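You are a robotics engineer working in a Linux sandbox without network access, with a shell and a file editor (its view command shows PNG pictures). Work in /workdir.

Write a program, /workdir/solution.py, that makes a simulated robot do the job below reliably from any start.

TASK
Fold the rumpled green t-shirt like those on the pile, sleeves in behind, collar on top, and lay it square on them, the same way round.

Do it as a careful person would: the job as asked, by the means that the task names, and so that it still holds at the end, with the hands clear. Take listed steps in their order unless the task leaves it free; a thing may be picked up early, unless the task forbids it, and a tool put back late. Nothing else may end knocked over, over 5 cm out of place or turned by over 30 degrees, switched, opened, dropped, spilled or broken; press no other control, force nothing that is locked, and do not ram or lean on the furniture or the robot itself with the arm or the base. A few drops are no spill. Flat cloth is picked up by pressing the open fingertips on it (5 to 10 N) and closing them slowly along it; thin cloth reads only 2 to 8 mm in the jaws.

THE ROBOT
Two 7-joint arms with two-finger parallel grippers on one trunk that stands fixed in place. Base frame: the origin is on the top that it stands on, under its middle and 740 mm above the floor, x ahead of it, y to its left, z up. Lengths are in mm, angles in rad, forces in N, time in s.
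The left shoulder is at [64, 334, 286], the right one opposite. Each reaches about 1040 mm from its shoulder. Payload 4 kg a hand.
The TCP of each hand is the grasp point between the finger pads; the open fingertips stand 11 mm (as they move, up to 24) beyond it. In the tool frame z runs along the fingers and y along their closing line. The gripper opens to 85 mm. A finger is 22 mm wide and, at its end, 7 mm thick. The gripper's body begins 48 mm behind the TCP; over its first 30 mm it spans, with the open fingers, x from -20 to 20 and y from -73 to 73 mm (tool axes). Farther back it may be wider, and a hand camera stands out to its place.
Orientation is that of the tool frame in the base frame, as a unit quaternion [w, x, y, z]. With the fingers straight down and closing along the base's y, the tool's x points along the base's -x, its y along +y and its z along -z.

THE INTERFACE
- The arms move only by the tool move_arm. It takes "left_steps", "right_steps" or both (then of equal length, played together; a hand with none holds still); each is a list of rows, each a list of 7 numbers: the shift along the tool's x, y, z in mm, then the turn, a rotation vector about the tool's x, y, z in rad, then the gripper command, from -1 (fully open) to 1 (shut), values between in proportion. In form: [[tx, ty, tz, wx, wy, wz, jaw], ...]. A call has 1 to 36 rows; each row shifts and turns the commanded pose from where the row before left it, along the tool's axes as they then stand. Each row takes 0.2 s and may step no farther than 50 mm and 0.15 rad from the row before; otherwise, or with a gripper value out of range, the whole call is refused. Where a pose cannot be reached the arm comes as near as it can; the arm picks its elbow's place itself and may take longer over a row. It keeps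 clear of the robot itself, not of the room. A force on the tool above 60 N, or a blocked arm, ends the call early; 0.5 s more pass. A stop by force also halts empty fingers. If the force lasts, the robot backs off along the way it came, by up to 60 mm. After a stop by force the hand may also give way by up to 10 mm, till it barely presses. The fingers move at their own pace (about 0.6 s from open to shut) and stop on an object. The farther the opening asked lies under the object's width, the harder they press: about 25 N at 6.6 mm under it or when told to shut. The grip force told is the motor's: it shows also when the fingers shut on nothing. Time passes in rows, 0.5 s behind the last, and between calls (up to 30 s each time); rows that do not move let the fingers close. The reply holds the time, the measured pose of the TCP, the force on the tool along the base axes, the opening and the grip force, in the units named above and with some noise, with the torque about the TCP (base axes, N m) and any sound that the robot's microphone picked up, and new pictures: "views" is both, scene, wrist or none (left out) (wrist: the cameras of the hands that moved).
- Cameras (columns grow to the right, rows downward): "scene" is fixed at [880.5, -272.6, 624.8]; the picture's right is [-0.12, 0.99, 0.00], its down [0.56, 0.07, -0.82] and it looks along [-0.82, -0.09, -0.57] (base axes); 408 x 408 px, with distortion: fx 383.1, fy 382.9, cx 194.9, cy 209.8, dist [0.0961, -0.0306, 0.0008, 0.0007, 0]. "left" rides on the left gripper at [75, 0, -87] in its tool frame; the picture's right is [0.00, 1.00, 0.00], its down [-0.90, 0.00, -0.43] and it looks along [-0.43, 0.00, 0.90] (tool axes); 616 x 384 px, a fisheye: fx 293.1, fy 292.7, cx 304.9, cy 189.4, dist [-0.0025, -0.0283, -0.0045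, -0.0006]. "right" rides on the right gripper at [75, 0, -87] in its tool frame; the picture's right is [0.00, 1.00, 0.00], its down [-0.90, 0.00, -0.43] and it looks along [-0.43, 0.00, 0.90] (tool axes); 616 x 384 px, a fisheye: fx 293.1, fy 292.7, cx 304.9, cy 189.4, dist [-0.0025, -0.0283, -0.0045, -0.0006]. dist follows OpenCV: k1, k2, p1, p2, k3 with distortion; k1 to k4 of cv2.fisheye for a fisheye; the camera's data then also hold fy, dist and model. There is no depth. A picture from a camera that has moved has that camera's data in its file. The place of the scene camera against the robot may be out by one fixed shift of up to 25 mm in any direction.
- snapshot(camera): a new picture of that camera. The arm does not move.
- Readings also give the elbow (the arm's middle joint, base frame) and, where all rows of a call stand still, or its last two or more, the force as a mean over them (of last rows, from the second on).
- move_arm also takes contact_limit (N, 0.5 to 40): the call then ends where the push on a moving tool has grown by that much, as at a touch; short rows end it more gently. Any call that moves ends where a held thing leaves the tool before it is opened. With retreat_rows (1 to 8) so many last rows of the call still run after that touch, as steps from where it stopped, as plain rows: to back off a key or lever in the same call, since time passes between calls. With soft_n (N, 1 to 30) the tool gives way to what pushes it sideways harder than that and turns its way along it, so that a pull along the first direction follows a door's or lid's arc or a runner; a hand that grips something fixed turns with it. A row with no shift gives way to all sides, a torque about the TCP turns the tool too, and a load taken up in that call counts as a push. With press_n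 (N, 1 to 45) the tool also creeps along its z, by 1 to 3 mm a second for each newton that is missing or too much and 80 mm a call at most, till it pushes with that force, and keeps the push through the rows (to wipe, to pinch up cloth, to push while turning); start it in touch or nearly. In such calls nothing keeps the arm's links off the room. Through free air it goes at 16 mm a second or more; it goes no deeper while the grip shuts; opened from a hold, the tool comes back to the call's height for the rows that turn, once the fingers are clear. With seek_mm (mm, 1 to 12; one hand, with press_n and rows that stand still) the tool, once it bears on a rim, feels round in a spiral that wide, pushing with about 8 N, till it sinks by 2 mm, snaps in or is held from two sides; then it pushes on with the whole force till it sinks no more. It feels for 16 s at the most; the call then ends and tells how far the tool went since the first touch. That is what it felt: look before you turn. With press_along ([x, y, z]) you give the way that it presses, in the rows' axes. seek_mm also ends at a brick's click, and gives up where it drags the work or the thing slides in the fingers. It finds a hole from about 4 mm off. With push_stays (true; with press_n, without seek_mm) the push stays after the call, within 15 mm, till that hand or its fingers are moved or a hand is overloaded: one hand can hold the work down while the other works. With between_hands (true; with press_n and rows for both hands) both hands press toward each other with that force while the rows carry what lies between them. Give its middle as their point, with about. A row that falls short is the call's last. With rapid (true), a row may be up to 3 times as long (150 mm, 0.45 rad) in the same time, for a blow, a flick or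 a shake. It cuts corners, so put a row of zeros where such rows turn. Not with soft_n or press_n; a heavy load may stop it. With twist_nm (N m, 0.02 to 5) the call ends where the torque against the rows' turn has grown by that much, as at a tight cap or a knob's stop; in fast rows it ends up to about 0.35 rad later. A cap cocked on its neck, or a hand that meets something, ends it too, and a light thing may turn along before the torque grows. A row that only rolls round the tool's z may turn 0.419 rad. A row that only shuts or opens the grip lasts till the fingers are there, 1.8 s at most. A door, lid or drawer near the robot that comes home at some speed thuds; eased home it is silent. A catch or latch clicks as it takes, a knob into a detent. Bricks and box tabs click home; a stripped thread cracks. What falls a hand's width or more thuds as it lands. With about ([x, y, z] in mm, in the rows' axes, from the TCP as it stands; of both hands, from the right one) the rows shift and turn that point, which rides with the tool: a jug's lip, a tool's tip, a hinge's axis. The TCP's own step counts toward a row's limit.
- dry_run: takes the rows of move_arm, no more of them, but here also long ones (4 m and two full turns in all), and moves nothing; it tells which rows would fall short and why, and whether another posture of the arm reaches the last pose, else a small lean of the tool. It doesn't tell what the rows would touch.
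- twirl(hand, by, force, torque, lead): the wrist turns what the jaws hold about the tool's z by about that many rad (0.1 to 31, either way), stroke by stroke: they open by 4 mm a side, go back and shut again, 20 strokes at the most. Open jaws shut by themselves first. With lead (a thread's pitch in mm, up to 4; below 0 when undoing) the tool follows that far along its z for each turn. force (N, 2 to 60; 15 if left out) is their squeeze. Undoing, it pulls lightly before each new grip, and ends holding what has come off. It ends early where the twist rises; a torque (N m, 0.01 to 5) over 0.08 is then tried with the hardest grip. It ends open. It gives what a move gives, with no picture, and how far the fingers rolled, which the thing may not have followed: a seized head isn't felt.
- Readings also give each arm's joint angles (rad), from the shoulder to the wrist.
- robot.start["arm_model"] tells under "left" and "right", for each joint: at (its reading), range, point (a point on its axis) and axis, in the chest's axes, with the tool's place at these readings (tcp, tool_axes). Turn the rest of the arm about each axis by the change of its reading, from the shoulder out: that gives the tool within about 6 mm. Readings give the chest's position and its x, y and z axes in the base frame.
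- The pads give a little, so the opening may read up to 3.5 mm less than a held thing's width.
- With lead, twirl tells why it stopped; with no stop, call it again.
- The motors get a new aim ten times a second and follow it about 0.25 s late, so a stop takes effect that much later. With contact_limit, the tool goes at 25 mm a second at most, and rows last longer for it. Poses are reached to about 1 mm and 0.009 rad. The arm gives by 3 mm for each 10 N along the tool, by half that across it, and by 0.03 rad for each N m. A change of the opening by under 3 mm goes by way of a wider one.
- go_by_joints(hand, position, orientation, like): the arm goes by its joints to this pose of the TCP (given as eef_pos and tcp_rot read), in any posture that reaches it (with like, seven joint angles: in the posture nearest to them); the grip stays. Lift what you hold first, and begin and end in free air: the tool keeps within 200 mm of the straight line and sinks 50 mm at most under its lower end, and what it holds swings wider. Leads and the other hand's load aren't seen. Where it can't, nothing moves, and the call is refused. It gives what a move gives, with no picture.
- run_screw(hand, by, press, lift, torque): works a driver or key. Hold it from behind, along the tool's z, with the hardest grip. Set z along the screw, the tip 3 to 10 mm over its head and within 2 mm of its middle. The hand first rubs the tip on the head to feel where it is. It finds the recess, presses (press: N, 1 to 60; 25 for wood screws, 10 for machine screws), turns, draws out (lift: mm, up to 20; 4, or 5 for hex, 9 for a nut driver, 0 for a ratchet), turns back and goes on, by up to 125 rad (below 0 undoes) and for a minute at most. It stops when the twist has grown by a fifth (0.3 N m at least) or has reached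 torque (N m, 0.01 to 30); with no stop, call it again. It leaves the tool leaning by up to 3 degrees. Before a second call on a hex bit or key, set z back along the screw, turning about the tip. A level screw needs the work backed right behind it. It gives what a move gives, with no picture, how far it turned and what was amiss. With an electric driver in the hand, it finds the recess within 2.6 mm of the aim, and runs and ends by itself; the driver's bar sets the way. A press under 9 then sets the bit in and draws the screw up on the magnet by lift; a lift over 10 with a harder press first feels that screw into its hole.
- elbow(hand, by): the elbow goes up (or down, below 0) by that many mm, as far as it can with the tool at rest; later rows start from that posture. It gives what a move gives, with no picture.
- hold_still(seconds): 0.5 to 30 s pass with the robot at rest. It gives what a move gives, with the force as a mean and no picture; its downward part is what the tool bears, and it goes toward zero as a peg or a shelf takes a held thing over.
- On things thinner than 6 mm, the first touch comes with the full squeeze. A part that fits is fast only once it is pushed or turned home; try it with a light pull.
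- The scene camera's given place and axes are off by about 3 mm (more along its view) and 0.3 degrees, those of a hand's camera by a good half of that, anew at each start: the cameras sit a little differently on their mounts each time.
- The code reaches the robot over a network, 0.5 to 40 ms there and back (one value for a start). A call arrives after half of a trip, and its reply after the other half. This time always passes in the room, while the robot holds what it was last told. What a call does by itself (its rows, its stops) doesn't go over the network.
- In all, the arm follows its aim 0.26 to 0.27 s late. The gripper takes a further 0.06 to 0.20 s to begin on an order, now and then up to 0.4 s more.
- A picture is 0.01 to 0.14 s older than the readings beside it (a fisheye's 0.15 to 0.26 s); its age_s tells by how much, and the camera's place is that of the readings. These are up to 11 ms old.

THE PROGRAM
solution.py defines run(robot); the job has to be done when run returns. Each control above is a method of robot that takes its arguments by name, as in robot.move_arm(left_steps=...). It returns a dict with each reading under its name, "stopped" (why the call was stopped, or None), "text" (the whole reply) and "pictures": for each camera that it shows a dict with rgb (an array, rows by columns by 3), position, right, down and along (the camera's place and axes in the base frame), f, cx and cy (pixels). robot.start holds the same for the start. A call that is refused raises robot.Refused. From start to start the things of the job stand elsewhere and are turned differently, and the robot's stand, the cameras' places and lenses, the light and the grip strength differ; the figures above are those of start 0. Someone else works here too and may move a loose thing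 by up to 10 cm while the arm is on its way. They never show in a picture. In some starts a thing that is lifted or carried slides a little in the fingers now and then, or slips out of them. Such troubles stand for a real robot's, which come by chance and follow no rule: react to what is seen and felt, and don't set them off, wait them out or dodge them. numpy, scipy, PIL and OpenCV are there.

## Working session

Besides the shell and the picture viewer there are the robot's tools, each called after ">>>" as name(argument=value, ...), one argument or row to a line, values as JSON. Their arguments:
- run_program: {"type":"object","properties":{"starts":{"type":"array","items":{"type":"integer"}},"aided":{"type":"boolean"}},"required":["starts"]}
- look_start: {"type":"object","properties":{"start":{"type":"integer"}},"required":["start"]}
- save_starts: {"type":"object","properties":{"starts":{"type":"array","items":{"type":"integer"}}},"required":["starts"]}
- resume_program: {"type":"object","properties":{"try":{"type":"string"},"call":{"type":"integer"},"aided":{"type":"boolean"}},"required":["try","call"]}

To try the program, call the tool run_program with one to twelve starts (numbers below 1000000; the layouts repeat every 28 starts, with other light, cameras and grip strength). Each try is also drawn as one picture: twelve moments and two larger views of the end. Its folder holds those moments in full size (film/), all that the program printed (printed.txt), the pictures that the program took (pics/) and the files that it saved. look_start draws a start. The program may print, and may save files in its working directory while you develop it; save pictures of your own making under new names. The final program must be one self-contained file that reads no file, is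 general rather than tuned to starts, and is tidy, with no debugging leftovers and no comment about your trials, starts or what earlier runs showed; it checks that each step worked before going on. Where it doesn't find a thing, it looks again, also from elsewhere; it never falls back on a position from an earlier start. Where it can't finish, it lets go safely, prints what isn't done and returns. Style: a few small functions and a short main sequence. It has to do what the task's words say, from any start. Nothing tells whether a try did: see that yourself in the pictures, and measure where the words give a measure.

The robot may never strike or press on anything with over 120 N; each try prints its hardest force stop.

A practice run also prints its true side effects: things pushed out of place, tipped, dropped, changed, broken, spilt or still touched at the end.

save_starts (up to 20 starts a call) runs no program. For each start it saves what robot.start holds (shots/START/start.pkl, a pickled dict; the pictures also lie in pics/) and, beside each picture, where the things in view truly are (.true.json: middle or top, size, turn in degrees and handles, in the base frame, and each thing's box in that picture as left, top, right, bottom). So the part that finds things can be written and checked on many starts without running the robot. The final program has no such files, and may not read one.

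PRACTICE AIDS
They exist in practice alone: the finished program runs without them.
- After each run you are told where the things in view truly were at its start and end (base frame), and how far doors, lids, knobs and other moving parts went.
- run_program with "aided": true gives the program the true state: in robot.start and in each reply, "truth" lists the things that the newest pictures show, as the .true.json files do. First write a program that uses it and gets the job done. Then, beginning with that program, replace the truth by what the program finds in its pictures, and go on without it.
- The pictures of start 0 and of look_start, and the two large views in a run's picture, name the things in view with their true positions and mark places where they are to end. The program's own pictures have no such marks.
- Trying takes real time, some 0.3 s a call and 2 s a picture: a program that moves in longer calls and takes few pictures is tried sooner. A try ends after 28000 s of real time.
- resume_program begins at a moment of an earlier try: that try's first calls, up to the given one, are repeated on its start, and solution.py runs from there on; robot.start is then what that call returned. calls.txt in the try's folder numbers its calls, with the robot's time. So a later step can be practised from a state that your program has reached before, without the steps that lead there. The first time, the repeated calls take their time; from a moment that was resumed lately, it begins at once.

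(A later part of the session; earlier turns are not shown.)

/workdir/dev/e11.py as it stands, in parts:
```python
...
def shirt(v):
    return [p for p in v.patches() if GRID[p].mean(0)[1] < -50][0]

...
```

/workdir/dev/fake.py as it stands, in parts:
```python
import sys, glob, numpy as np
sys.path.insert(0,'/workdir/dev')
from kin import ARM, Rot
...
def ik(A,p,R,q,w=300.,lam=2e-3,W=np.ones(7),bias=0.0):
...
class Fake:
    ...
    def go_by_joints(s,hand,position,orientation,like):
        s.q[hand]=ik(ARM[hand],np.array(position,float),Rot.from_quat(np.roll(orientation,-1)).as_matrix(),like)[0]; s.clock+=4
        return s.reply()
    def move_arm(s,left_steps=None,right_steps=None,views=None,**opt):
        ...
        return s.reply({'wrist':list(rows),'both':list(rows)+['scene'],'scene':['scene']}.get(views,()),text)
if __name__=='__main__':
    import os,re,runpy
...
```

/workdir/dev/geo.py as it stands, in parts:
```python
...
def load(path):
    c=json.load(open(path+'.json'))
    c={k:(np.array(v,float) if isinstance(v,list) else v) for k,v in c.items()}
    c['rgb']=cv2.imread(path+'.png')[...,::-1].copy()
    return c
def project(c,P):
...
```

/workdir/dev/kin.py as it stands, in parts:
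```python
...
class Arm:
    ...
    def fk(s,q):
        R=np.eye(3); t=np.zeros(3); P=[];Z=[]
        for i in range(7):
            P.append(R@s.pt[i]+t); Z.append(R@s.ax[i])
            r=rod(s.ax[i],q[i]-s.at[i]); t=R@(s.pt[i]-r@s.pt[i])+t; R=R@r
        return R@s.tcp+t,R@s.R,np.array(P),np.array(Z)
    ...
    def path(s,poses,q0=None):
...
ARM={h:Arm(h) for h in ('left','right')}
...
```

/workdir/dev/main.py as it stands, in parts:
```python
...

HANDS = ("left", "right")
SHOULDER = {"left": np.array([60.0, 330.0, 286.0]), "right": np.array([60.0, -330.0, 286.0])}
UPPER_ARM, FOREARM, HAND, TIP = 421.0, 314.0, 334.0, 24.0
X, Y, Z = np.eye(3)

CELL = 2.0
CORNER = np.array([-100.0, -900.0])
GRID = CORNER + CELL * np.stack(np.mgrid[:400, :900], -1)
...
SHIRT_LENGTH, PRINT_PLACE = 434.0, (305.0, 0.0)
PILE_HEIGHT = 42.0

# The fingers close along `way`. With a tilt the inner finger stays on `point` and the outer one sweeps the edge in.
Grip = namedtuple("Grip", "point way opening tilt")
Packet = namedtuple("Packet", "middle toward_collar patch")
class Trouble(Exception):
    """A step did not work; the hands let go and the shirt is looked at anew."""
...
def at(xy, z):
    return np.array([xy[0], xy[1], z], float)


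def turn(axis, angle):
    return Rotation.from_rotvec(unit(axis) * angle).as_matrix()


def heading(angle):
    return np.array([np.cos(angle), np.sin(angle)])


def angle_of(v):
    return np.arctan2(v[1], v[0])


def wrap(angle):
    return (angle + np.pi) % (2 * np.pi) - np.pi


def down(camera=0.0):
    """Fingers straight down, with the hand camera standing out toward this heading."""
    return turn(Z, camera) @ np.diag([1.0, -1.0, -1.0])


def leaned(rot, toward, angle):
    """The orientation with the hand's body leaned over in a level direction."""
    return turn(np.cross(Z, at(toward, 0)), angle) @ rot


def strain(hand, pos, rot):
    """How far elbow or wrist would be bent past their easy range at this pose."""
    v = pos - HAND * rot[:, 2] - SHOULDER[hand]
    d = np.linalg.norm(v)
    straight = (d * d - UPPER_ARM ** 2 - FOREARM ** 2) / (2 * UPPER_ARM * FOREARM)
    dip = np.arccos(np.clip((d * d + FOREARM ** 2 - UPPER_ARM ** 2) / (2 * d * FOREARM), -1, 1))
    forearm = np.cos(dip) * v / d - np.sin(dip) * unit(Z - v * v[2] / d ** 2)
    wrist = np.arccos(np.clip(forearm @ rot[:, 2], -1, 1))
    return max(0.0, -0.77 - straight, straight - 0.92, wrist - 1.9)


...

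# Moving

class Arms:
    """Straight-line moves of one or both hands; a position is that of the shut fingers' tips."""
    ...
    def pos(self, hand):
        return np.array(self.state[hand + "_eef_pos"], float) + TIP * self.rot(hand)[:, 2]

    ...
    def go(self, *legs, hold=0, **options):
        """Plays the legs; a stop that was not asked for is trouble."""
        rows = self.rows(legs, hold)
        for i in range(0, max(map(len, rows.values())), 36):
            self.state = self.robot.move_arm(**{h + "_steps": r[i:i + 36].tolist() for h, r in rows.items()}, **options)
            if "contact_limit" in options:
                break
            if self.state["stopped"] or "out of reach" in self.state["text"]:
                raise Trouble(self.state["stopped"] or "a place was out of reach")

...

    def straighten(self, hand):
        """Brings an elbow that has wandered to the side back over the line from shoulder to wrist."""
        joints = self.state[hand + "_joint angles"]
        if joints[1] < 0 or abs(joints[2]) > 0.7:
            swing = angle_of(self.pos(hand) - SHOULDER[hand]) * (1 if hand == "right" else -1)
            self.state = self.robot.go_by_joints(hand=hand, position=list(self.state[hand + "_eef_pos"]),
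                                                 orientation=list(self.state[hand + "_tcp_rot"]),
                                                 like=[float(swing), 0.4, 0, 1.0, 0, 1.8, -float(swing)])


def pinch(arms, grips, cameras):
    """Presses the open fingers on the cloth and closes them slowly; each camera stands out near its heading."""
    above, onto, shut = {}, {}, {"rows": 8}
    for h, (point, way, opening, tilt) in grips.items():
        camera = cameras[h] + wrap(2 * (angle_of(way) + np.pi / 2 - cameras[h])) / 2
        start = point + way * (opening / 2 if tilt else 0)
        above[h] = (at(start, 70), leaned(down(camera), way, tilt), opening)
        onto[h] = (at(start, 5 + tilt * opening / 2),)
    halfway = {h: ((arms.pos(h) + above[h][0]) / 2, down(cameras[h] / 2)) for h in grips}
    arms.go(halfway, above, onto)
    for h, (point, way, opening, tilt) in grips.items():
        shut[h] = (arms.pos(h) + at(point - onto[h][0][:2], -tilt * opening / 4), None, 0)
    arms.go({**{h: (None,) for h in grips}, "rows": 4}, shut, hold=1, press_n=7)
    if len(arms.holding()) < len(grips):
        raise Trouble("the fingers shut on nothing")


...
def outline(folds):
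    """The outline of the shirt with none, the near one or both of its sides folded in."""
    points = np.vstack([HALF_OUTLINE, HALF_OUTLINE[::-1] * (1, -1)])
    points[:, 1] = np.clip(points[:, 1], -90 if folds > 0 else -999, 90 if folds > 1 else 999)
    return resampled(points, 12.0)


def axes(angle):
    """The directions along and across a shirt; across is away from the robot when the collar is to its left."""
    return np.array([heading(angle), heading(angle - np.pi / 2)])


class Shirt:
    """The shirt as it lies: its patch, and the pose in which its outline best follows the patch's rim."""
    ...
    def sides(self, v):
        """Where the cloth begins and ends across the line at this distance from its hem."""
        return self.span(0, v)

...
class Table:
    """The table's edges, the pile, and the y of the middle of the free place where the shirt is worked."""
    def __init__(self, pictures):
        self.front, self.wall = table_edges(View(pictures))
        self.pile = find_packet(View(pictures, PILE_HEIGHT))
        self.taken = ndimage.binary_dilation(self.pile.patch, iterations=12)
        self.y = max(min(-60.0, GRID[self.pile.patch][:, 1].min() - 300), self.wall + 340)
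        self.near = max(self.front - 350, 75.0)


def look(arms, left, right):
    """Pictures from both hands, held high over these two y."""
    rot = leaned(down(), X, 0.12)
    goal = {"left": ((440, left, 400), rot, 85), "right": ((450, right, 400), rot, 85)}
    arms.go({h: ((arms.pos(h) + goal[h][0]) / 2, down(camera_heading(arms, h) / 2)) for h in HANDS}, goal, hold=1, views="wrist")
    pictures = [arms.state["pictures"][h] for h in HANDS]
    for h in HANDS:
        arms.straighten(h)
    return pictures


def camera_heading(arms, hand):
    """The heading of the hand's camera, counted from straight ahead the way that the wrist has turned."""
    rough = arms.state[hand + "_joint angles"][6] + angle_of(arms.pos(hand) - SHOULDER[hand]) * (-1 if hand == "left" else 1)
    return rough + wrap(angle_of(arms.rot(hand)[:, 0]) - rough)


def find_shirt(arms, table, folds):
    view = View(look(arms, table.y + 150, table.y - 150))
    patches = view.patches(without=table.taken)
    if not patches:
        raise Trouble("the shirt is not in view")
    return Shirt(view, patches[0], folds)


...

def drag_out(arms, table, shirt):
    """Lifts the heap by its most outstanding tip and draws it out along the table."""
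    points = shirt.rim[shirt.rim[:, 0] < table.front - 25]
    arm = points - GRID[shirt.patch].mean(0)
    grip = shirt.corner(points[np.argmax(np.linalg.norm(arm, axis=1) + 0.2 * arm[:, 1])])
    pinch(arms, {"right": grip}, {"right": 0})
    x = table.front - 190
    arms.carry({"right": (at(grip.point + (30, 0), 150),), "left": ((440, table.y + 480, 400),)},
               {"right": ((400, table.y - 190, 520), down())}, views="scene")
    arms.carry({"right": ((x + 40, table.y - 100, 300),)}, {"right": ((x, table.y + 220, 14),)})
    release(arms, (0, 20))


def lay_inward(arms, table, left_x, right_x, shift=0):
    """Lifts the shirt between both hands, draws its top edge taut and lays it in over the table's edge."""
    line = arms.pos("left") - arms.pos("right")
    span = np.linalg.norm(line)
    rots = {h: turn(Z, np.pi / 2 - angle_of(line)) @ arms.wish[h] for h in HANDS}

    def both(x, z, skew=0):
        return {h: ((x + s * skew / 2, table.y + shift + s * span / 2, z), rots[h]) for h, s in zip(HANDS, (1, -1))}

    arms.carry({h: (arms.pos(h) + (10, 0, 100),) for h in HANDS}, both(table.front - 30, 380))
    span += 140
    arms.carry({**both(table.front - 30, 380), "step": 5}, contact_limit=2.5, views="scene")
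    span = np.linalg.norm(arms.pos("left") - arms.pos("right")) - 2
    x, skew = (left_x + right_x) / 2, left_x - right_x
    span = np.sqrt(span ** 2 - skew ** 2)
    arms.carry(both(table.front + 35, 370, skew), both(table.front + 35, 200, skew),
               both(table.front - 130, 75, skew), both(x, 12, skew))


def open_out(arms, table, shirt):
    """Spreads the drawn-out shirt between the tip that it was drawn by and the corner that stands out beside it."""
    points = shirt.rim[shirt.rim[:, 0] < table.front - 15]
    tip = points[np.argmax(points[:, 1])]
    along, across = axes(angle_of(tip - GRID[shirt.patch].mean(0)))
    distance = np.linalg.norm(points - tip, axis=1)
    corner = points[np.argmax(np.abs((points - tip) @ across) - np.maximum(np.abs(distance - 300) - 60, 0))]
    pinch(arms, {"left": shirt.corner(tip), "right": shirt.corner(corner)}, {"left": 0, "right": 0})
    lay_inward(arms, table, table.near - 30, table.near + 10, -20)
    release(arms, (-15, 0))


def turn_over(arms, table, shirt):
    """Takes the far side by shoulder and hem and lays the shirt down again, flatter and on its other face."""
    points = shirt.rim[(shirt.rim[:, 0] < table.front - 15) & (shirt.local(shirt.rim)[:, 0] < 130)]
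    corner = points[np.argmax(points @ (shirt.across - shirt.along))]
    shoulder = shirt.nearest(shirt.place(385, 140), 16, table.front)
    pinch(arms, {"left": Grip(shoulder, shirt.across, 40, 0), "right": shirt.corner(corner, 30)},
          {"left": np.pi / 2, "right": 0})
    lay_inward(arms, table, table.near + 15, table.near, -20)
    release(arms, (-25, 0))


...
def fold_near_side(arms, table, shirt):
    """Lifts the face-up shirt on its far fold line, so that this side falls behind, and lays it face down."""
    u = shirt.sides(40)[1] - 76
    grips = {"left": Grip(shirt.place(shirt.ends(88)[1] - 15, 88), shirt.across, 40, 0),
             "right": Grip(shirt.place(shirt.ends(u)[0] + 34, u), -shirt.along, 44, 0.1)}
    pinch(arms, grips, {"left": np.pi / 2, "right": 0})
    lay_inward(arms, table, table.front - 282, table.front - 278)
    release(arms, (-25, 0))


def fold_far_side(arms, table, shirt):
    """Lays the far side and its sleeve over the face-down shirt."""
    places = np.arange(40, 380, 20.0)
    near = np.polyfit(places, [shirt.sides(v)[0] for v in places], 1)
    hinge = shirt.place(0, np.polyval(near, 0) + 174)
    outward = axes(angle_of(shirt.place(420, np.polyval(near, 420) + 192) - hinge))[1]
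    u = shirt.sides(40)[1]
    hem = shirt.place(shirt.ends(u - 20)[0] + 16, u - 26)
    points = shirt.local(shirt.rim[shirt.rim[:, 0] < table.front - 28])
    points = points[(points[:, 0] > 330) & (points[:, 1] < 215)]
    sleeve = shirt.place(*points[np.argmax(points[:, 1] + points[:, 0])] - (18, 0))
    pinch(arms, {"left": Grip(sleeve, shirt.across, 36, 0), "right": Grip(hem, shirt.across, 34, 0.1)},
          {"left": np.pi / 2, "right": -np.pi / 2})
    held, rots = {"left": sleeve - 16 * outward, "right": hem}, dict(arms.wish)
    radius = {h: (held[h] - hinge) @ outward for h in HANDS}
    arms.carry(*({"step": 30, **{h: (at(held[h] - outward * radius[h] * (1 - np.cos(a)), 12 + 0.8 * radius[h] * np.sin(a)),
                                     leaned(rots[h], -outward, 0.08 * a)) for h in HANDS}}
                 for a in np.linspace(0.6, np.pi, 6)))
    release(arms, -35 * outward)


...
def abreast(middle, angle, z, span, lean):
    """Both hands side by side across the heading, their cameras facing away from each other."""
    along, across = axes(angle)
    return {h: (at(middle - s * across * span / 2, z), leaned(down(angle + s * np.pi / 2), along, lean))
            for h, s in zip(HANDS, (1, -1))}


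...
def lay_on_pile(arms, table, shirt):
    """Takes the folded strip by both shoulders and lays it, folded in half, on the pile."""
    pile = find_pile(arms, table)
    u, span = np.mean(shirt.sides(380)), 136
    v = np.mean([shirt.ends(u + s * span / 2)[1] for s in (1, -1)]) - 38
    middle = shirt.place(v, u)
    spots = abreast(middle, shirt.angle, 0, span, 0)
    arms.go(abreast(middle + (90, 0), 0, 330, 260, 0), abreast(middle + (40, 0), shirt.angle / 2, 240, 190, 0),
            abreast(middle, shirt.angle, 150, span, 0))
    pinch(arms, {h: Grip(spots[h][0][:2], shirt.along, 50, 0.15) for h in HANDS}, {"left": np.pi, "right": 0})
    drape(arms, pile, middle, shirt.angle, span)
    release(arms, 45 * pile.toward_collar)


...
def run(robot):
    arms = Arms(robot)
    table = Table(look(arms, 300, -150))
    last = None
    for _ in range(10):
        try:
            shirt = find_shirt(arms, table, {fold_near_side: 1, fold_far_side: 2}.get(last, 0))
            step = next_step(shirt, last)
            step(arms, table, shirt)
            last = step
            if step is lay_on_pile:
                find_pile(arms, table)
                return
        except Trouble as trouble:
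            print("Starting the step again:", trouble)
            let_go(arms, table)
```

```bash
cd /workdir; python3 - <<'E'
import re
s=open('dev/main.py').read()
def rep(a,b,n=1):
    global s
    assert s.count(a)>=1,a
    s=s.replace(a,b)
rep('''    rough = arms.state[hand + "_joint angles"][6] + angle_of(arms.pos(hand) - SHOULDER[hand]) * (-1 if hand == "left" else 1)
''','''    rough = arms.state[hand + "_joint angles"][6] * (-1 if hand == "left" else 1) + angle_of(arms.pos(hand) - SHOULDER[hand])
''')
rep('''def pinch(arms, grips, cameras):
    """Presses the open fingers on the cloth and closes them slowly; each camera stands out near its heading."""
    above, onto, shut = {}, {}, {"rows": 8}
    for h, (point, way, opening, tilt) in grips.items():
        camera = cameras[h] + wrap(2 * (angle_of(way) + np.pi / 2 - cameras[h])) / 2
        start = point + way * (opening / 2 if tilt else 0)
        above[h] = (at(start, 70), leaned(down(camera), way, tilt), opening)
        onto[h] = (at(start, 5 + tilt * opening / 2),)
    halfway = {h: ((arms.pos(h) + above[h][0]) / 2, down(cameras[h] / 2)) for h in grips}
    arms.go(halfway, above, onto)
''','''def pinch(arms, grips, apart=0.0):
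    """Presses the open fingers on the cloth and closes them slowly; `apart` leans the hands away from each other."""
    above, onto, shut = {}, {}, {"rows": 8}
    middle = np.mean([grip.point for grip in grips.values()], axis=0)
    for h, (point, way, opening, tilt) in grips.items():
        camera = EASY_CAMERA[h] + wrap(2 * (angle_of(way) + np.pi / 2 - EASY_CAMERA[h])) / 2
        start = point + way * (opening / 2 if tilt else 0)
        above[h] = (at(start, 70), leaned(leaned(down(camera), way, tilt), point - middle, apart), opening)
        onto[h] = (at(start, 5 + tilt * opening / 2 + 11 * apart),)
    arms.go(above, onto)
''')
rep('X, Y, Z = np.eye(3)\n','EASY_CAMERA = {"left": -0.7, "right": 0.5}\nX, Y, Z = np.eye(3)\n')
rep('{"right": grip}, {"right": 0})','{"right": grip})')
rep('''    line = arms.pos("left") - arms.pos("right")
    span = np.linalg.norm(line)
    rots = {h: turn(Z, np.pi / 2 - angle_of(line)) @ arms.wish[h] for h in HANDS}
''','''    span = np.linalg.norm(arms.pos("left") - arms.pos("right"))
''')
rep('''return {h: ((x + s * skew / 2, table.y + shift + s * span / 2, z), rots[h]) for h, s in zip(HANDS, (1, -1))}''',
 '''return {h: ((x + s * skew / 2, y + s * span / 2, z),) for h, s in zip(HANDS, (1, -1))}''')
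rep('def lay_inward(arms, table, left_x, right_x, shift=0):','def lay_inward(arms, table, left_x, right_x, y):')
rep('table.near - 30, table.near + 10, -20)','table.near - 30, table.near + 10, table.y - 10)')
rep('table.near + 15, table.near, -20)','table.near + 15, table.near, table.y - 10)')
rep('table.front - 282, table.front - 278)','table.front - 282, table.front - 278, max(min(table.y, -160), table.wall + 290))')
rep(', {"left": 0, "right": 0})',')')
rep(''',
          {"left": np.pi / 2, "right": 0})''',')')
rep('grips, {"left": np.pi / 2, "right": 0})','grips)')
rep(''',
          {"left": np.pi / 2, "right": -np.pi / 2})''',')')
rep(', {"left": np.pi, "right": 0})',', APART)')
rep('''    """Both hands side by side across the heading, their cameras facing away from each other."""
    along, across = axes(angle)
    return {h: (at(middle - s * across * span / 2, z), leaned(down(angle + s * np.pi / 2), along, lean))
            for h, s in zip(HANDS, (1, -1))}''','''    """Both hands side by side across the heading, leaned toward it and a little apart."""
    along, across = axes(angle)
    rot = leaned(down(angle - np.pi / 2), along, lean)
    return {h: (at(middle + s * across * span / 2, z), leaned(rot, s * across, APART)) for h, s in zip(HANDS, (-1, 1))}''')
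rep('PILE_HEIGHT = 42.0\n','PILE_HEIGHT = 42.0\nAPART = 0.13\n')
rep('''    arms.go(abreast(middle + (90, 0), 0, 330, 260, 0), abreast(middle + (40, 0), shirt.angle / 2, 240, 190, 0),
            abreast(middle, shirt.angle, 150, span, 0))
''','''    wide = abreast(middle + (40, 0), shirt.angle - 0.6, 260, 240, 0)
    arms.go({h: (wide[h][0], spots[h][1]) for h in HANDS}, abreast(middle, shirt.angle, 150, span + 20, 0))
''')
rep('u, span = np.mean(shirt.sides(380)), 136','u, span = np.mean(shirt.sides(380)), 146')
open('dev/main.py','w').write(s)
E
cat > dev/geomtest.py <<'E'
# runs the motion functions on the Fake robot with ideal shirts, for all layouts; reports clearances
import sys,glob,json,pickle; sys.path.insert(0,'/workdir/dev')
from fake import *
exec(open('/workdir/dev/main.py').read())
np.set_printoptions(precision=2,suppress=True,linewidth=200)
FRONT={4:387,24:437,26:437}
WALL={**{s:-470 for s in range(28)},**{s:-420 for s in (1,4,15,21,24,26)},10:-570,0:-670,13:-670,**{s:-770 for s in (6,8,12,16,17,20,25)}}
def truth(s):
    T={}
    for f in glob.glob(f'/workdir/shots/{s}/pics/*.true.json'):
        for t in json.load(open(f))['things']: T[(t['name'],round(t['centre'][2]/20) if 'fold' in t['name'] else 0)]=t
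    return T
PILES={1:(310,429,10),2:(327,453,11),3:(307,368,-25),4:(135,515,21),5:(286,414,10),6:(222,158,10),7:(315,450,-8),8:(226,149,5),9:(288,501,19),10:(292,341,-24),11:(334,398,6),12:(283,143,-27),13:(260,132,-4),14:(280,446,28),15:(295,402,4),16:(255,128,14),17:(340,76,-6),18:(279,445,-1),19:(292,473,11),20:(237,117,-24),21:(238,542,-15),22:(305,362,-21),23:(292,416,-10),24:(231,522,28),25:(236,87,-22),26:(168,536,-18),27:(288,416,32),0:(257,152,11)}
def poly(points):
    m=np.zeros(GRID.shape[:2],np.uint8); cv2.fillPoly(m,[np.rint((np.array(points)-CORNER)/CELL)[:,::-1].astype(np.int32)],1); return m>0
class V: pale=np.zeros(GRID.shape[:2],bool)
def segd(a,b,c,d):
    t=np.linspace(0,1,14)[:,None]; return np.linalg.norm((a+t*(b-a))[:,None]-(c+t*(d-c))[None],axis=-1).min()
def body(h,q):
    x,R,P,_=ARM[h].fk(q); w=x-310*R[:,2]
    return dict(base=(SHOULDER[h]*(1,1,0),SHOULDER[h]),up=(SHOULDER[h],P[3]),fore=(P[3],w),hand=(w,x-70*R[:,2])),x+R@(75,0,-87),x+R@(-45,0,-100),x,R,w,P[3]
def report(name,F,i0,wall):
    tr=F.trace[i0:]; aa=(1e9,''); cam=1e9; wl=1e9; pole=1e9; jm=0; own=1e9
    for t in tr:
        L,Rr=body('left',t['left']),body('right',t['right'])
        for k,a in L[0].items():
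            for m,b in Rr[0].items(): aa=min(aa,(segd(*a,*b),k+'-'+m))
        for A,B in ((L,Rr),(Rr,L)):
            cam=min(cam,np.linalg.norm(A[1]-B[2])-40,np.linalg.norm(A[1]-B[1])-50,segd(A[1],A[1],*B[0]['hand'])-65)
            for k in ('fore','hand'): pole=min(pole,segd(*A[0][k],np.zeros(3),np.array([0,0,900.])))
            own=min(own,segd(*A[0]['hand'],*A[0]['base']),segd(A[1],A[1],*A[0]['base'])+20)
        wl=min(wl,Rr[5][1]-50-wall,Rr[6][1]-55-wall,Rr[1][1]-25-wall,Rr[3][1]-40-wall)
    q=np.array([[t[h] for h in HANDS] for t in tr])
    print('  %-15s n%3d arm %4.0f %-10s cam %4.0f wall %4.0f pole %4.0f own %4.0f  L q3 %.1f q7 %.1f..%.1f  R q3 %.1f q7 %.1f..%.1f'%(name,len(tr),aa[0],aa[1],cam,wl,pole,own,abs(q[:,0,2]).max(),q[:,0,6].min(),q[:,0,6].max(),abs(q[:,1,2]).max(),q[:,1,6].min(),q[:,1,6].max()))
def shirt_at(folds,x,y):
    return Shirt(V,poly(np.array([x,y])+outline(folds)@axes(np.pi/2)),folds)
def main(s,only=None):
    global find_pile
    S=pickle.load(open(f'/workdir/shots/{s}/start.pkl','rb'))
    F=Fake({h:S[h+'_joint angles'] for h in HANDS}); mv=F.move_arm
    def move(**kw):
        if 'contact_limit' in kw: kw={k:v[:1] if k.endswith('steps') else v for k,v in kw.items()}
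        return mv(**kw)
    F.move_arm=move; A=Arms(F)
    x,y,a=PILES[s]; d=axes(np.radians(a)); pile=Packet(np.array([x,y],float),-d[0],poly((x,y)+np.array([(110,94),(110,-94),(-110,-94),(-110,94)])@d))
    T=Table.__new__(Table); T.front,T.wall,T.pile=FRONT.get(s,487),WALL[s],pile
    src=open('/workdir/dev/main.py').read(); code=src[src.index('        self.taken ='):src.index('def look(')]
    exec('\n'.join(l[8:] for l in code.splitlines()),globals(),{'self':T})
    def find_pile(arms,table):
        yy=table.pile.middle[1]; look(arms,yy,min(yy-300,0)); return pile
    print(s,PILES[s],T.front,T.wall,T.y)
    heap=[t for (n,_),t in truth(s).items() if 'fold' not in n][0]['centre']
    fy=max(min(T.y,-160),T.wall+290)
    steps=[('survey',lambda:look(A,300,-150)),
      ('drag_out',lambda:drag_out(A,T,Shirt(V,poly(np.array(heap[:2])+[(100,-50),(70,70),(-80,108),(-60,-90)]),0))),
      ('open_out',lambda:open_out(A,T,Shirt(V,poly(np.array([T.front-190,T.y+240])+[(20,0),(150,-240),(0,-420),(-100,-240),(-20,0)]),0))),
      ('turn_over',lambda:turn_over(A,T,shirt_at(0,T.near+150,T.y-215))),
      ('near',lambda:fold_near_side(A,T,shirt_at(0,T.near+150,T.y-215))),
      ('far',lambda:fold_far_side(A,T,shirt_at(1,T.front-204,fy-220))),
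      ('pile',lambda:lay_on_pile(A,T,shirt_at(2,T.front-204,fy-220))),('end',lambda:find_pile(A,T))]
    for name,f in steps:
        if only and name not in only+['survey']: continue
        i0=len(F.trace)
        try:
            if name not in('survey','end'): look(A,T.y+150,T.y-150)
            f()
        except Trouble as e:
            print('   TROUBLE',name,A.state['text'].strip(),A.pos('left'),A.pos('right'),F.q); A.opening={h:85 for h in HANDS}
        report(name,F,i0,T.wall)
    return F
if __name__=='__main__':
    only=[a for a in sys.argv[1:] if not a.isdigit()]
    for s in map(int,[a for a in sys.argv[1:] if a.isdigit()]): main(s,only)
E
time python3 dev/geomtest.py 0 1 3 25
```

```text
0 (257, 152, 11) 487 -670 -262.0
  survey          n 23 arm  410 fore-fore  cam  312 wall   60 pole  299 own  408  L q3 0.6 q7 0.1..2.2  R q3 0.4 q7 -2.3..-0.5
  drag_out        n 75 arm  185 hand-fore  cam  168 wall  179 pole  255 own  228  L q3 0.6 q7 -0.7..-0.0  R q3 0.5 q7 -1.2..0.4
  open_out        n 72 arm  188 hand-base  cam   86 wall  161 pole   51 own  135  L q3 0.5 q7 -1.0..-0.2  R q3 0.5 q7 -1.0..1.5
  turn_over       n 71 arm  196 hand-base  cam  119 wall   90 pole   74 own  152  L q3 0.5 q7 -1.0..0.9  R q3 0.7 q7 0.1..1.4
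  near            n 70 arm  258 hand-base  cam  199 wall  123 pole  113 own  172  L q3 0.6 q7 -0.7..1.0  R q3 0.7 q7 -0.0..1.1
  far             n 52 arm  272 fore-up    cam  150 wall  143 pole  135 own  201  L q3 0.7 q7 -0.7..0.6  R q3 0.6 q7 0.2..2.0
  pile            n103 arm  142 hand-fore  cam    6 wall  169 pole  138 own  153  L q3 0.9 q7 -1.5..1.9  R q3 0.6 q7 -2.7..1.9
  end             n 12 arm  178 hand-hand  cam   33 wall  293 pole  201 own  170  L q3 0.7 q7 -0.2..1.0  R q3 0.6 q7 -2.4..-0.6
1 (310, 429, 10) 487 -420 -60.0
  survey          n 23 arm  367 fore-fore  cam  256 wall   31 pole  297 own  406  L q3 0.4 q7 0.0..2.4  R q3 1.1 q7 -2.6..-0.3
  drag_out        n 71 arm  208 hand-hand  cam  164 wall   19 pole  173 own  342  L q3 0.4 q7 -0.5..0.3  R q3 0.5 q7 -1.0..-0.1
  open_out        n 72 arm  236 hand-hand  cam   85 wall   74 pole  111 own  177  L q3 0.4 q7 -1.0..0.3  R q3 0.4 q7 -1.0..1.2
  turn_over       n 70 arm  261 hand-hand  cam  118 wall   20 pole  137 own  128  L q3 0.7 q7 -1.0..1.3  R q3 0.2 q7 -0.3..0.9
  near            n 70 arm  300 hand-hand  cam  201 wall   -3 pole  190 own  147  L q3 0.8 q7 -0.4..0.9  R q3 0.2 q7 -0.3..0.6
  far             n 52 arm  300 hand-hand  cam  147 wall  -42 pole  176 own  173  L q3 0.3 q7 -0.5..0.7  R q3 0.6 q7 -0.3..1.3
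  pile            n111 arm  159 hand-hand  cam    4 wall    6 pole  159 own  201  L q3 1.9 q7 -1.6..1.5  R q3 0.6 q7 -2.7..1.2
  end             n 13 arm  187 base-hand  cam   38 wall  128 pole  222 own  222  L q3 1.5 q7 0.7..1.4  R q3 0.6 q7 -2.6..-0.8
3 (307, 368, -25) 487 -470 -64.0
  survey          n 23 arm  367 fore-fore  cam  257 wall   70 pole  163 own  197  L q3 0.7 q7 0.1..2.3  R q3 2.3 q7 -2.2..-0.1
  drag_out        n 71 arm  226 up-fore    cam  180 wall   66 pole  179 own  298  L q3 0.7 q7 -0.4..0.4  R q3 0.3 q7 -1.2..-0.2
  open_out        n 72 arm  236 hand-hand  cam   85 wall   84 pole  109 own  174  L q3 0.7 q7 -0.8..0.4  R q3 0.7 q7 -1.2..1.1
  turn_over       n 70 arm  261 hand-hand  cam  118 wall    0 pole  135 own  126  L q3 0.9 q7 -0.9..1.0  R q3 0.7 q7 -0.4..0.8
  near            n 70 arm  300 hand-hand  cam  201 wall   14 pole  183 own  145  L q3 0.4 q7 -0.5..0.9  R q3 0.9 q7 -0.5..0.4
  far             n 52 arm  300 hand-hand  cam  147 wall   23 pole  171 own  172  L q3 0.3 q7 -0.5..0.7  R q3 0.3 q7 -0.3..1.6
  pile            n112 arm  122 base-hand  cam    4 wall   65 pole   63 own  209  L q3 2.0 q7 -1.7..2.1  R q3 1.6 q7 -3.1..1.4
  end             n 16 arm  140 base-hand  cam   26 wall  315 pole   60 own  221  L q3 1.7 q7 0.5..1.9  R q3 1.7 q7 -2.7..-0.3
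25 (236, 87, -22) 487 -770 -342.0
  survey          n 23 arm  434 fore-fore  cam  337 wall  143 pole  317 own  407  L q3 0.4 q7 0.0..2.2  R q3 0.4 q7 -2.3..-0.5
  drag_out        n 75 arm  231 hand-fore  cam  206 wall  200 pole  254 own  203  L q3 0.4 q7 -0.9..-0.1  R q3 0.6 q7 -1.3..0.9
  open_out        n 72 arm  111 hand-base  cam   87 wall  184 pole   55 own  156  L q3 0.3 q7 -1.1..-0.4  R q3 0.8 q7 -0.9..1.6
  turn_over       n 70 arm  124 hand-base  cam  117 wall  121 pole   79 own  185  L q3 0.3 q7 -1.1..0.8  R q3 0.9 q7 0.2..1.7
  near            n 70 arm  186 hand-base  cam  195 wall  143 pole  115 own  225  L q3 0.4 q7 -0.8..0.8  R q3 1.2 q7 0.1..1.6
  far             n 52 arm  212 hand-base  cam  151 wall  163 pole   78 own  253  L q3 0.5 q7 -0.8..0.8  R q3 0.9 q7 0.3..2.0
  pile            n109 arm  111 hand-fore  cam    9 wall  190 pole   79 own  173  L q3 0.7 q7 -1.6..1.9  R q3 1.3 q7 -3.1..1.9
  end             n 15 arm  176 hand-hand  cam   24 wall  441 pole  127 own  190  L q3 0.3 q7 -0.5..1.3  R q3 1.2 q7 -2.4..0.1
real	0m48.342s
user	0m46.927s
sys	0m0.487s
```

```bash
cd /workdir; python3 - <<'E'
import sys; sys.path.insert(0,'dev')
from geo import *
from scipy.spatial.transform import Rotation as Rot
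c=load('runs/019_start0/pics/063_scene')
l=json.load(open('runs/019_start0/pics/061_left.json'))
exec(open('dev/main.py').read())
im=cv2.resize(c['rgb'],None,fx=5,fy=5,interpolation=cv2.INTER_CUBIC)
for tcp in ((302,-102,32),(303,-450,33)):
    R=leaned(down(-1.4),(-1,-0.15),0.314)
    for x in range(-100,121,20):
        for z in range(-240,21,20):
            p=project(c,np.array(tcp)+R@(x,0,z))*5+2
            cv2.circle(im,tuple(p.astype(int)),2 if (x%100 or z%100) else 5,(255,0,0) if x else (0,0,255),-1)
cv2.imwrite('/tmp/a.png',im[700:1600,200:1900,::-1])
E
```

```text
(no output)
```

View /tmp/a.png

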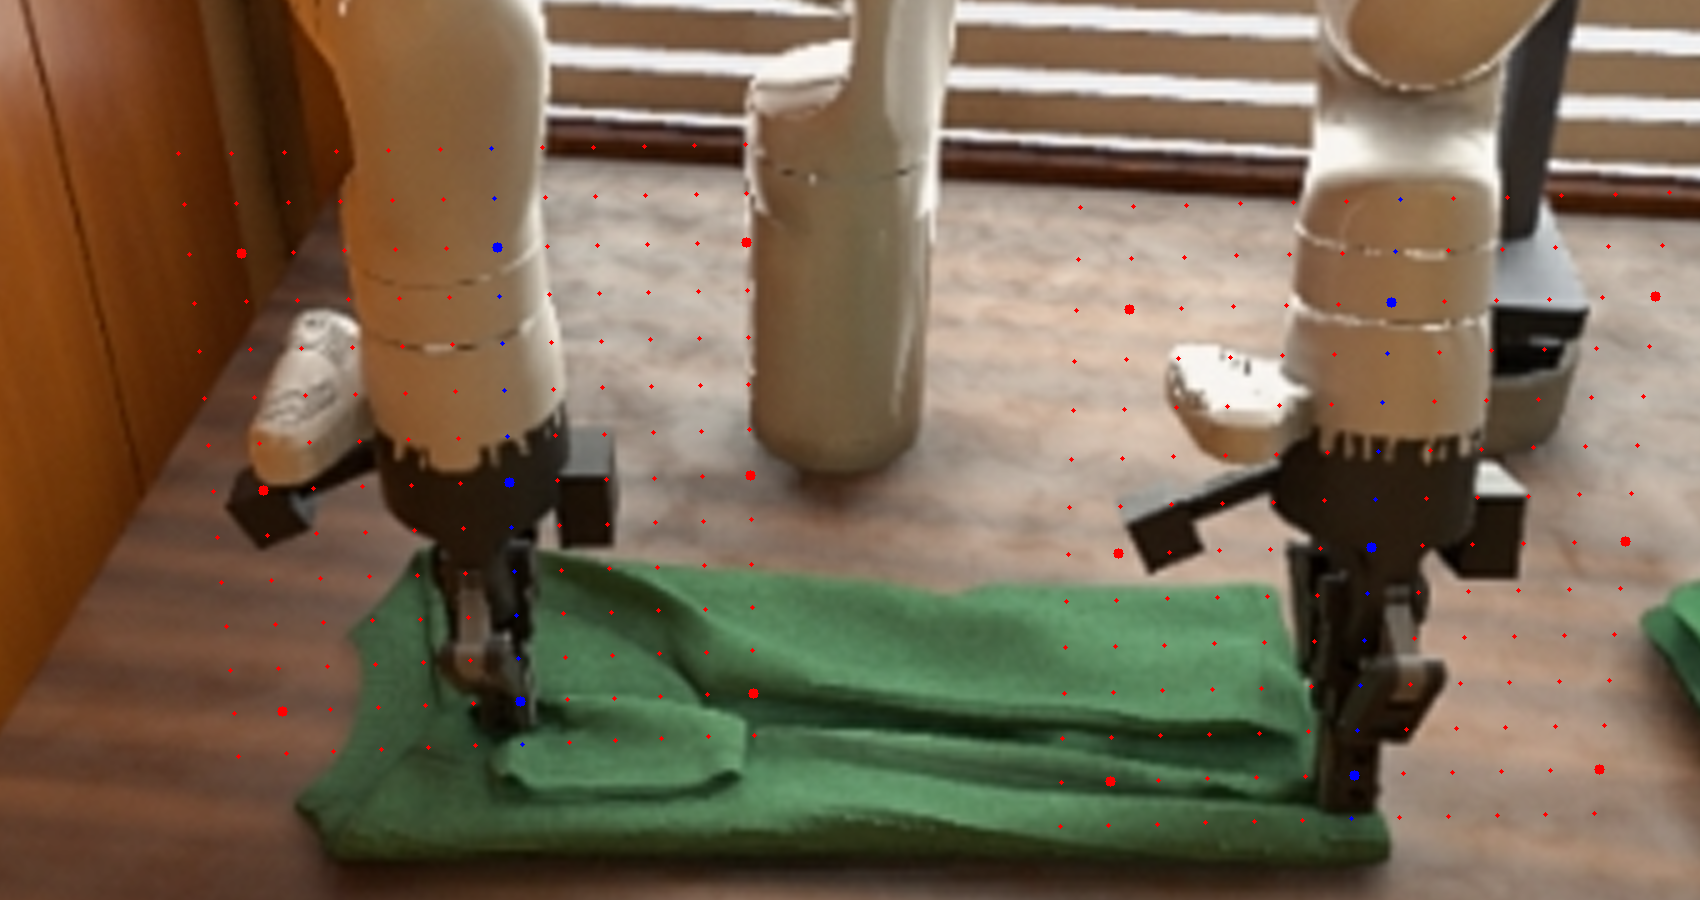

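```bash
cd /workdir; cat > /tmp/ik.py <<'E'
import sys; sys.path.insert(0,'/workdir/dev')
from kin import ARM
exec(open('/workdir/dev/main.py').read())
np.set_printoptions(precision=3,suppress=True,linewidth=200)
def posture(hand, pos, rot):
    v = pos - HAND * rot[:, 2] - SHOULDER[hand]
    bend = np.arccos(np.clip((v @ v - UPPER_ARM ** 2 - FOREARM ** 2) / (2 * UPPER_ARM * FOREARM), -1, 1))
    pitch = np.arctan2(np.hypot(*v[:2]), v[2]) - np.arctan2(FOREARM * np.sin(bend), UPPER_ARM + FOREARM * np.cos(bend))
    wrist = (turn(Z, angle_of(v)) @ turn(Y, pitch + bend)).T @ rot @ turn(Z, np.pi)
    roll, flex, spin = Rotation.from_matrix(wrist).as_euler("ZYZ")
    return np.array([angle_of(v),pitch,0,bend,roll,flex,spin])
rng=np.random.default_rng(0)
for h in HANDS:
    for i in range(5):
        q=rng.uniform([-1,0,0,.5,-1,.3,-2],[1,1,0,2.3,1,1.8,2])
        x,R=ARM[h].fk(q)[:2]
        print(h,q,posture(h,x+24*R[:,2],R))
E
python3 /tmp/ik.py
```

```text
left [0.274 0.27  0.    0.53  0.627 1.669 0.427] [-0.279  0.27   0.     0.529  0.63   1.671  0.424]
left [ 0.459  0.544  0.     1.969 -0.995  1.586 -1.866] [-0.461  0.545  0.     1.967 -0.996  1.585 -1.866]
left [ 0.459  0.176  0.     1.475 -0.401  0.934 -1.887] [-0.462  0.176  0.     1.474 -0.399  0.933 -1.89 ]
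left [-0.751  0.671  0.     1.608 -0.233  1.796  1.923] [ 0.749  0.672  0.     1.606 -0.235  1.796  1.921]
left [ 0.371  0.65   0.     1.2   -0.73   1.382  0.101] [-0.373  0.651  0.     1.198 -0.73   1.382  0.099]
right [-0.38   0.486  0.     2.181 -0.284  1.157 -0.713] [-0.376  0.487  0.     2.18   0.287  1.157  0.714]
right [ 0.189  0.338  0.     2.102 -0.546  1.235 -1.664] [0.192 0.339 0.    2.101 0.547 1.234 1.666]
right [ 0.665  0.787  0.     2.078 -0.883  0.804 -1.399] [0.668 0.788 0.    2.077 0.885 0.804 1.4  ]
right [-0.099  0.796  0.     0.594 -0.191  0.598 -1.637] [-0.097  0.795  0.     0.596  0.188  0.596  1.64 ]
right [ 0.161  0.299  0.     0.859  0.884  0.848 -1.578] [ 0.164  0.298  0.     0.862 -0.889  0.849  1.583]
```

```bash
cd /workdir; python3 - <<'E'
s=open('dev/main.py').read()
def rep(a,b):
    global s
    assert s.count(a)>=1,a
    s=s.replace(a,b)
def between(a,b,new):
    global s
    i=s.index(a); j=s.index(b,i); s=s[:i]+new+s[j:]
between('def strain(','# Moving','''def posture(hand, pos, rot):
    """The joint angles for this pose with the elbow straight over the line from shoulder to wrist."""
    v = pos - HAND * rot[:, 2] - SHOULDER[hand]
    bend = np.arccos(np.clip((v @ v - UPPER_ARM ** 2 - FOREARM ** 2) / (2 * UPPER_ARM * FOREARM), -1, 1))
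    pitch = np.arctan2(np.hypot(*v[:2]), v[2]) - np.arctan2(FOREARM * np.sin(bend), UPPER_ARM + FOREARM * np.cos(bend))
    wrist = (turn(Z, angle_of(v)) @ turn(Y, pitch + bend)).T @ rot @ turn(Z, np.pi)
    roll, flex, spin = Rotation.from_matrix(wrist).as_euler("ZYZ")
    if abs(roll) > np.pi / 2:
        roll, flex, spin = wrap(roll + np.pi), -flex, wrap(spin + np.pi)
    return np.array([-SIDE[hand] * angle_of(v), pitch, 0, bend, SIDE[hand] * roll, flex, SIDE[hand] * spin])


def is_easy(hand, pos, rot):
    """Whether elbow and wrist stay within their range at this pose, and the wrist clear of the trunk."""
    joints = posture(hand, pos, rot)
    return 0.4 < joints[3] < 2.45 and abs(joints[5]) < 1.9 and pos[0] - HAND * rot[0, 2] > 170


def reachable(hand, pos, rot):
    """The orientation, leaned as little as the arm needs: back for far places, outward for near ones."""
    options = (leaned(rot, way, angle) for angle in np.arange(0, 1.3, 0.02) for way in (SHOULDER[hand] - pos, X))
    return next((r for r in options if is_easy(hand, pos, r)), rot)


''')
rep('HANDS = ("left", "right")\n','HANDS = ("left", "right")\nSIDE = {"left": 1, "right": -1}\n')
between('    def straighten(','def pinch(','''    def travel(self, poses):
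        """Takes the empty hands through free air to these (position, orientation), by their joints."""
        for order in (sorted(poses, reverse=True), sorted(poses)):
            try:
                for hand in order:
                    pos, self.wish[hand] = np.array(poses[hand][0], float), poses[hand][1]
                    rot = reachable(hand, pos, self.wish[hand])
                    self.state = self.robot.go_by_joints(
                        hand=hand, position=(pos - TIP * rot[:, 2]).tolist(), like=posture(hand, pos, rot).tolist(),
                        orientation=np.roll(Rotation.from_matrix(rot).as_quat(), 1).tolist())
                    if self.state["stopped"]:
                        raise Trouble(self.state["stopped"])
                return
            except self.robot.Refused:
                continue
        raise Trouble("the arms are in each other's way")


''')
between('    above, onto, shut =','    arms.go({**{h: (None,) for h','''    middle = np.mean([grip.point for grip in grips.values()], axis=0)
    start, above = {}, {}
    for h, (point, way, opening, tilt) in grips.items():
        camera = EASY_CAMERA[h] + wrap(2 * (angle_of(way) + np.pi / 2 - EASY_CAMERA[h])) / 2
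        start[h] = point + way * (opening / 2 if tilt else 0)
        above[h] = (at(start[h], 110), leaned(leaned(down(camera), way, tilt), point - middle, apart))
    arms.travel(above)
    arms.go({h: (at(start[h], 50), None, g.opening) for h, g in grips.items()},
            {h: (at(start[h], 5 + g.tilt * g.opening / 2 + 11 * apart),) for h, g in grips.items()})
    shut = {h: (arms.pos(h) + at(g.point - start[h], -g.tilt * g.opening / 4), None, 0) for h, g in grips.items()}
''')
rep('"rows": 4}, shut, hold=1','"rows": 4}, {**shut, "rows": 8}, hold=1')
between('def look(','def find_shirt(','''def look(arms, left, right):
    """Pictures from both hands, held high over these two y."""
    rot = leaned(down(), X, 0.12)
    arms.travel({"left": ((440, left, 400), rot), "right": ((440, right, 400), rot)})
    arms.go({h: (None, None, 85) for h in HANDS}, hold=1, views="wrist")
    return [arms.state["pictures"][h] for h in HANDS]


def survey(arms):
    """Brings the hands away from the table's ends, unwinding the wrists, and looks over the whole table."""
    arms.go({h: ((420, 200 * SIDE[h], 380), arms.rot(h) @ turn(Z, -0.7 * SIDE[h] * arms.state[h + "_joint angles"][6]))
             for h in HANDS})
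    return Table(look(arms, 300, -150))


''')
rep('table = Table(look(arms, 300, -150))','table = survey(arms)')
between('    wide = abreast','    pinch(arms, {h: Grip(spots','')
rep('''    pinch(arms, {"right": grip})
''','''    arms.travel({"left": ((440, table.y + 500, 400), down())})
    pinch(arms, {"right": grip})
''')
rep(', "left": ((440, table.y + 480, 400),)}','}')
open('dev/main.py','w').write(s)
f=open('dev/fake.py').read()
f=f.replace('''        s.q[hand]=ik(ARM[hand],np.array(position,float),Rot.from_quat(np.roll(orientation,-1)).as_matrix(),like)[0]; s.clock+=4
''','''        q0=s.q[hand]; q1=ik(ARM[hand],np.array(position,float),Rot.from_quat(np.roll(orientation,-1)).as_matrix(),like)[0]; s.clock+=4
        for f in np.linspace(0,1,8): s.q[hand]=q0+f*(q1-q0); s.trace.append({h:s.q[h].copy() for h in H})
''')
open('dev/fake.py','w').write(f)
g=open('dev/geomtest.py').read()
g=g.replace("('survey',lambda:look(A,300,-150))","('survey',lambda:survey(A))").replace("    def find_pile(arms,table):","    def Table(p): pass\n    def find_pile(arms,table):").replace("global find_pile","global find_pile,Table").replace("T=Table.__new__(Table);","T=V();")
g=g.replace("wl=min(wl,Rr[5][1]-50-wall,Rr[6][1]-55-wall,Rr[1][1]-25-wall,Rr[3][1]-40-wall)","wl=min(wl,(Rr[5][1]-50-wall,'wr'),(Rr[6][1]-55-wall,'el'),(Rr[1][1]-25-wall,'ca'),(Rr[3][1]-40-wall,'tc'))").replace("wl=1e9","wl=(1e9,'')").replace("wall %4.0f","wall %4.0f %s").replace("cam,wl,pole","cam,*wl,pole")
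open('dev/geomtest.py','w').write(g)
E
time python3 dev/geomtest.py 0 1 3 25
```

```text
0 (257, 152, 11) 487 -670 -262.0
  survey          n 30 arm  352 hand-hand  cam  212 wall   72 wr pole  301 own  389  L q3 0.2 q7 -0.1..2.2  R q3 0.4 q7 -2.3..-0.4
  drag_out        n 85 arm  302 hand-fore  cam  254 wall  179 tc pole  246 own  220  L q3 0.0 q7 -0.8..-0.1  R q3 0.6 q7 -0.9..0.4
  open_out        n 84 arm  153 hand-hand  cam   70 wall  208 wr pole  151 own  135  L q3 0.1 q7 -1.0..-0.2  R q3 0.2 q7 -0.9..1.7
  turn_over       n 81 arm  187 hand-base  cam  109 wall  130 wr pole  151 own  135  L q3 0.1 q7 -1.0..0.9  R q3 0.2 q7 0.2..1.7
  near            n 81 arm  242 hand-base  cam  177 wall  120 wr pole  153 own  162  L q3 0.1 q7 -0.8..0.9  R q3 0.2 q7 0.2..1.3
  far             n 63 arm  261 fore-up    cam  152 wall  110 wr pole  126 own  189  L q3 0.2 q7 -0.8..0.7  R q3 0.1 q7 0.2..2.2
  pile            n123 arm   37 hand-hand  cam  -59 wall  141 wr pole  140 own  153  L q3 1.1 q7 -1.4..2.0  R q3 0.1 q7 -2.5..2.2
  end             n 18 arm  168 hand-hand  cam   19 wall  338 el pole  186 own  153  L q3 1.0 q7 -0.4..1.2  R q3 0.0 q7 -2.3..-0.4
1 (310, 429, 10) 487 -420 -60.0
  survey          n 31 arm  351 hand-hand  cam  212 wall   33 wr pole  287 own  400  L q3 0.3 q7 -0.1..2.4  R q3 1.1 q7 -2.6..-0.4
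  drag_out        n 85 arm  262 up-fore    cam  244 wall   21 el pole  189 own  342  L q3 0.0 q7 -0.5..0.3  R q3 0.4 q7 -1.1..-0.2
  open_out        n 84 arm  152 hand-fore  cam   73 wall   64 el pole  129 own  177  L q3 0.3 q7 -0.6..0.3  R q3 0.2 q7 -1.1..1.3
  turn_over       n 81 arm  236 hand-hand  cam  104 wall   44 el pole  129 own  128  L q3 0.3 q7 -0.6..1.2  R q3 0.2 q7 -0.3..1.1
  near            n 81 arm  257 hand-hand  cam  169 wall   14 wr pole  182 own  128  L q3 0.2 q7 -0.5..1.1  R q3 0.2 q7 -0.3..0.7
  far             n 63 arm  236 hand-hand  cam  152 wall   15 wr pole  150 own  155  L q3 0.4 q7 -0.5..0.9  R q3 0.2 q7 -0.3..1.6
  pile            n126 arm   39 hand-fore  cam  -32 wall   31 el pole  174 own  201  L q3 1.9 q7 -1.2..1.5  R q3 0.1 q7 -2.6..1.5
  end             n 18 arm  168 base-hand  cam   18 wall  160 el pole  174 own  201  L q3 1.5 q7 0.2..1.4  R q3 0.1 q7 -2.6..-0.7
3 (307, 368, -25) 487 -470 -64.0
  survey          n 30 arm  351 hand-hand  cam  212 wall   62 el pole  161 own  201  L q3 0.3 q7 -0.1..2.4  R q3 1.9 q7 -2.2..-0.4
  drag_out        n 85 arm  264 up-fore    cam  244 wall   56 el pole  176 own  298  L q3 0.0 q7 -0.5..0.3  R q3 0.4 q7 -1.1..-0.2
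  open_out        n 84 arm  152 hand-fore  cam   72 wall  113 el pole  127 own  174  L q3 0.3 q7 -0.7..0.3  R q3 0.2 q7 -1.1..1.3
  turn_over       n 81 arm  236 hand-hand  cam  104 wall   93 el pole  127 own  126  L q3 0.3 q7 -0.7..1.2  R q3 0.1 q7 -0.3..1.1
  near            n 81 arm  257 hand-hand  cam  168 wall   34 wr pole  180 own  126  L q3 0.2 q7 -0.5..1.0  R q3 0.2 q7 -0.3..0.7
  far             n 63 arm  226 hand-hand  cam  150 wall   35 wr pole  142 own  157  L q3 0.3 q7 -0.5..0.9  R q3 0.2 q7 -0.3..1.7
  pile            n128 arm   40 hand-fore  cam  -36 wall   65 wr pole   63 own  209  L q3 2.0 q7 -1.3..2.0  R q3 1.6 q7 -3.1..1.7
  end             n 18 arm  122 base-hand  cam   18 wall  210 el pole   63 own  209  L q3 1.7 q7 0.1..1.9  R q3 1.6 q7 -2.8..-0.7
25 (236, 87, -22) 487 -770 -342.0
  survey          n 30 arm  351 hand-hand  cam  211 wall  156 wr pole  317 own  387  L q3 0.2 q7 -0.1..2.2  R q3 0.3 q7 -2.3..-0.4
  drag_out        n 84 arm  302 hand-fore  cam  266 wall  200 tc pole  271 own  196  L q3 0.0 q7 -0.9..-0.1  R q3 0.3 q7 -1.0..0.8
  open_out        n 84 arm  118 hand-base  cam   79 wall  228 wr pole  145 own  156  L q3 0.1 q7 -1.0..-0.4  R q3 0.3 q7 -0.9..2.0
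  turn_over       n 81 arm  119 hand-base  cam  109 wall  150 wr pole  142 own  156  L q3 0.1 q7 -1.0..0.8  R q3 0.3 q7 0.4..2.0
  near            n 81 arm  181 hand-base  cam  193 wall  118 wr pole  141 own  222  L q3 0.1 q7 -0.9..0.8  R q3 0.2 q7 0.4..1.8
  far             n 63 arm  208 hand-up    cam  152 wall  116 wr pole  119 own  245  L q3 0.2 q7 -0.9..0.7  R q3 0.3 q7 0.4..2.5
  pile            n126 arm   47 hand-hand  cam  -49 wall  146 wr pole   87 own  173  L q3 0.5 q7 -1.4..2.0  R q3 1.3 q7 -3.1..2.5
  end             n 18 arm  156 hand-hand  cam   15 wall  413 el pole  119 own  173  L q3 0.4 q7 -0.5..1.5  R q3 1.0 q7 -2.5..-0.3
real	0m32.213s
user	0m31.959s
sys	0m0.381s
```

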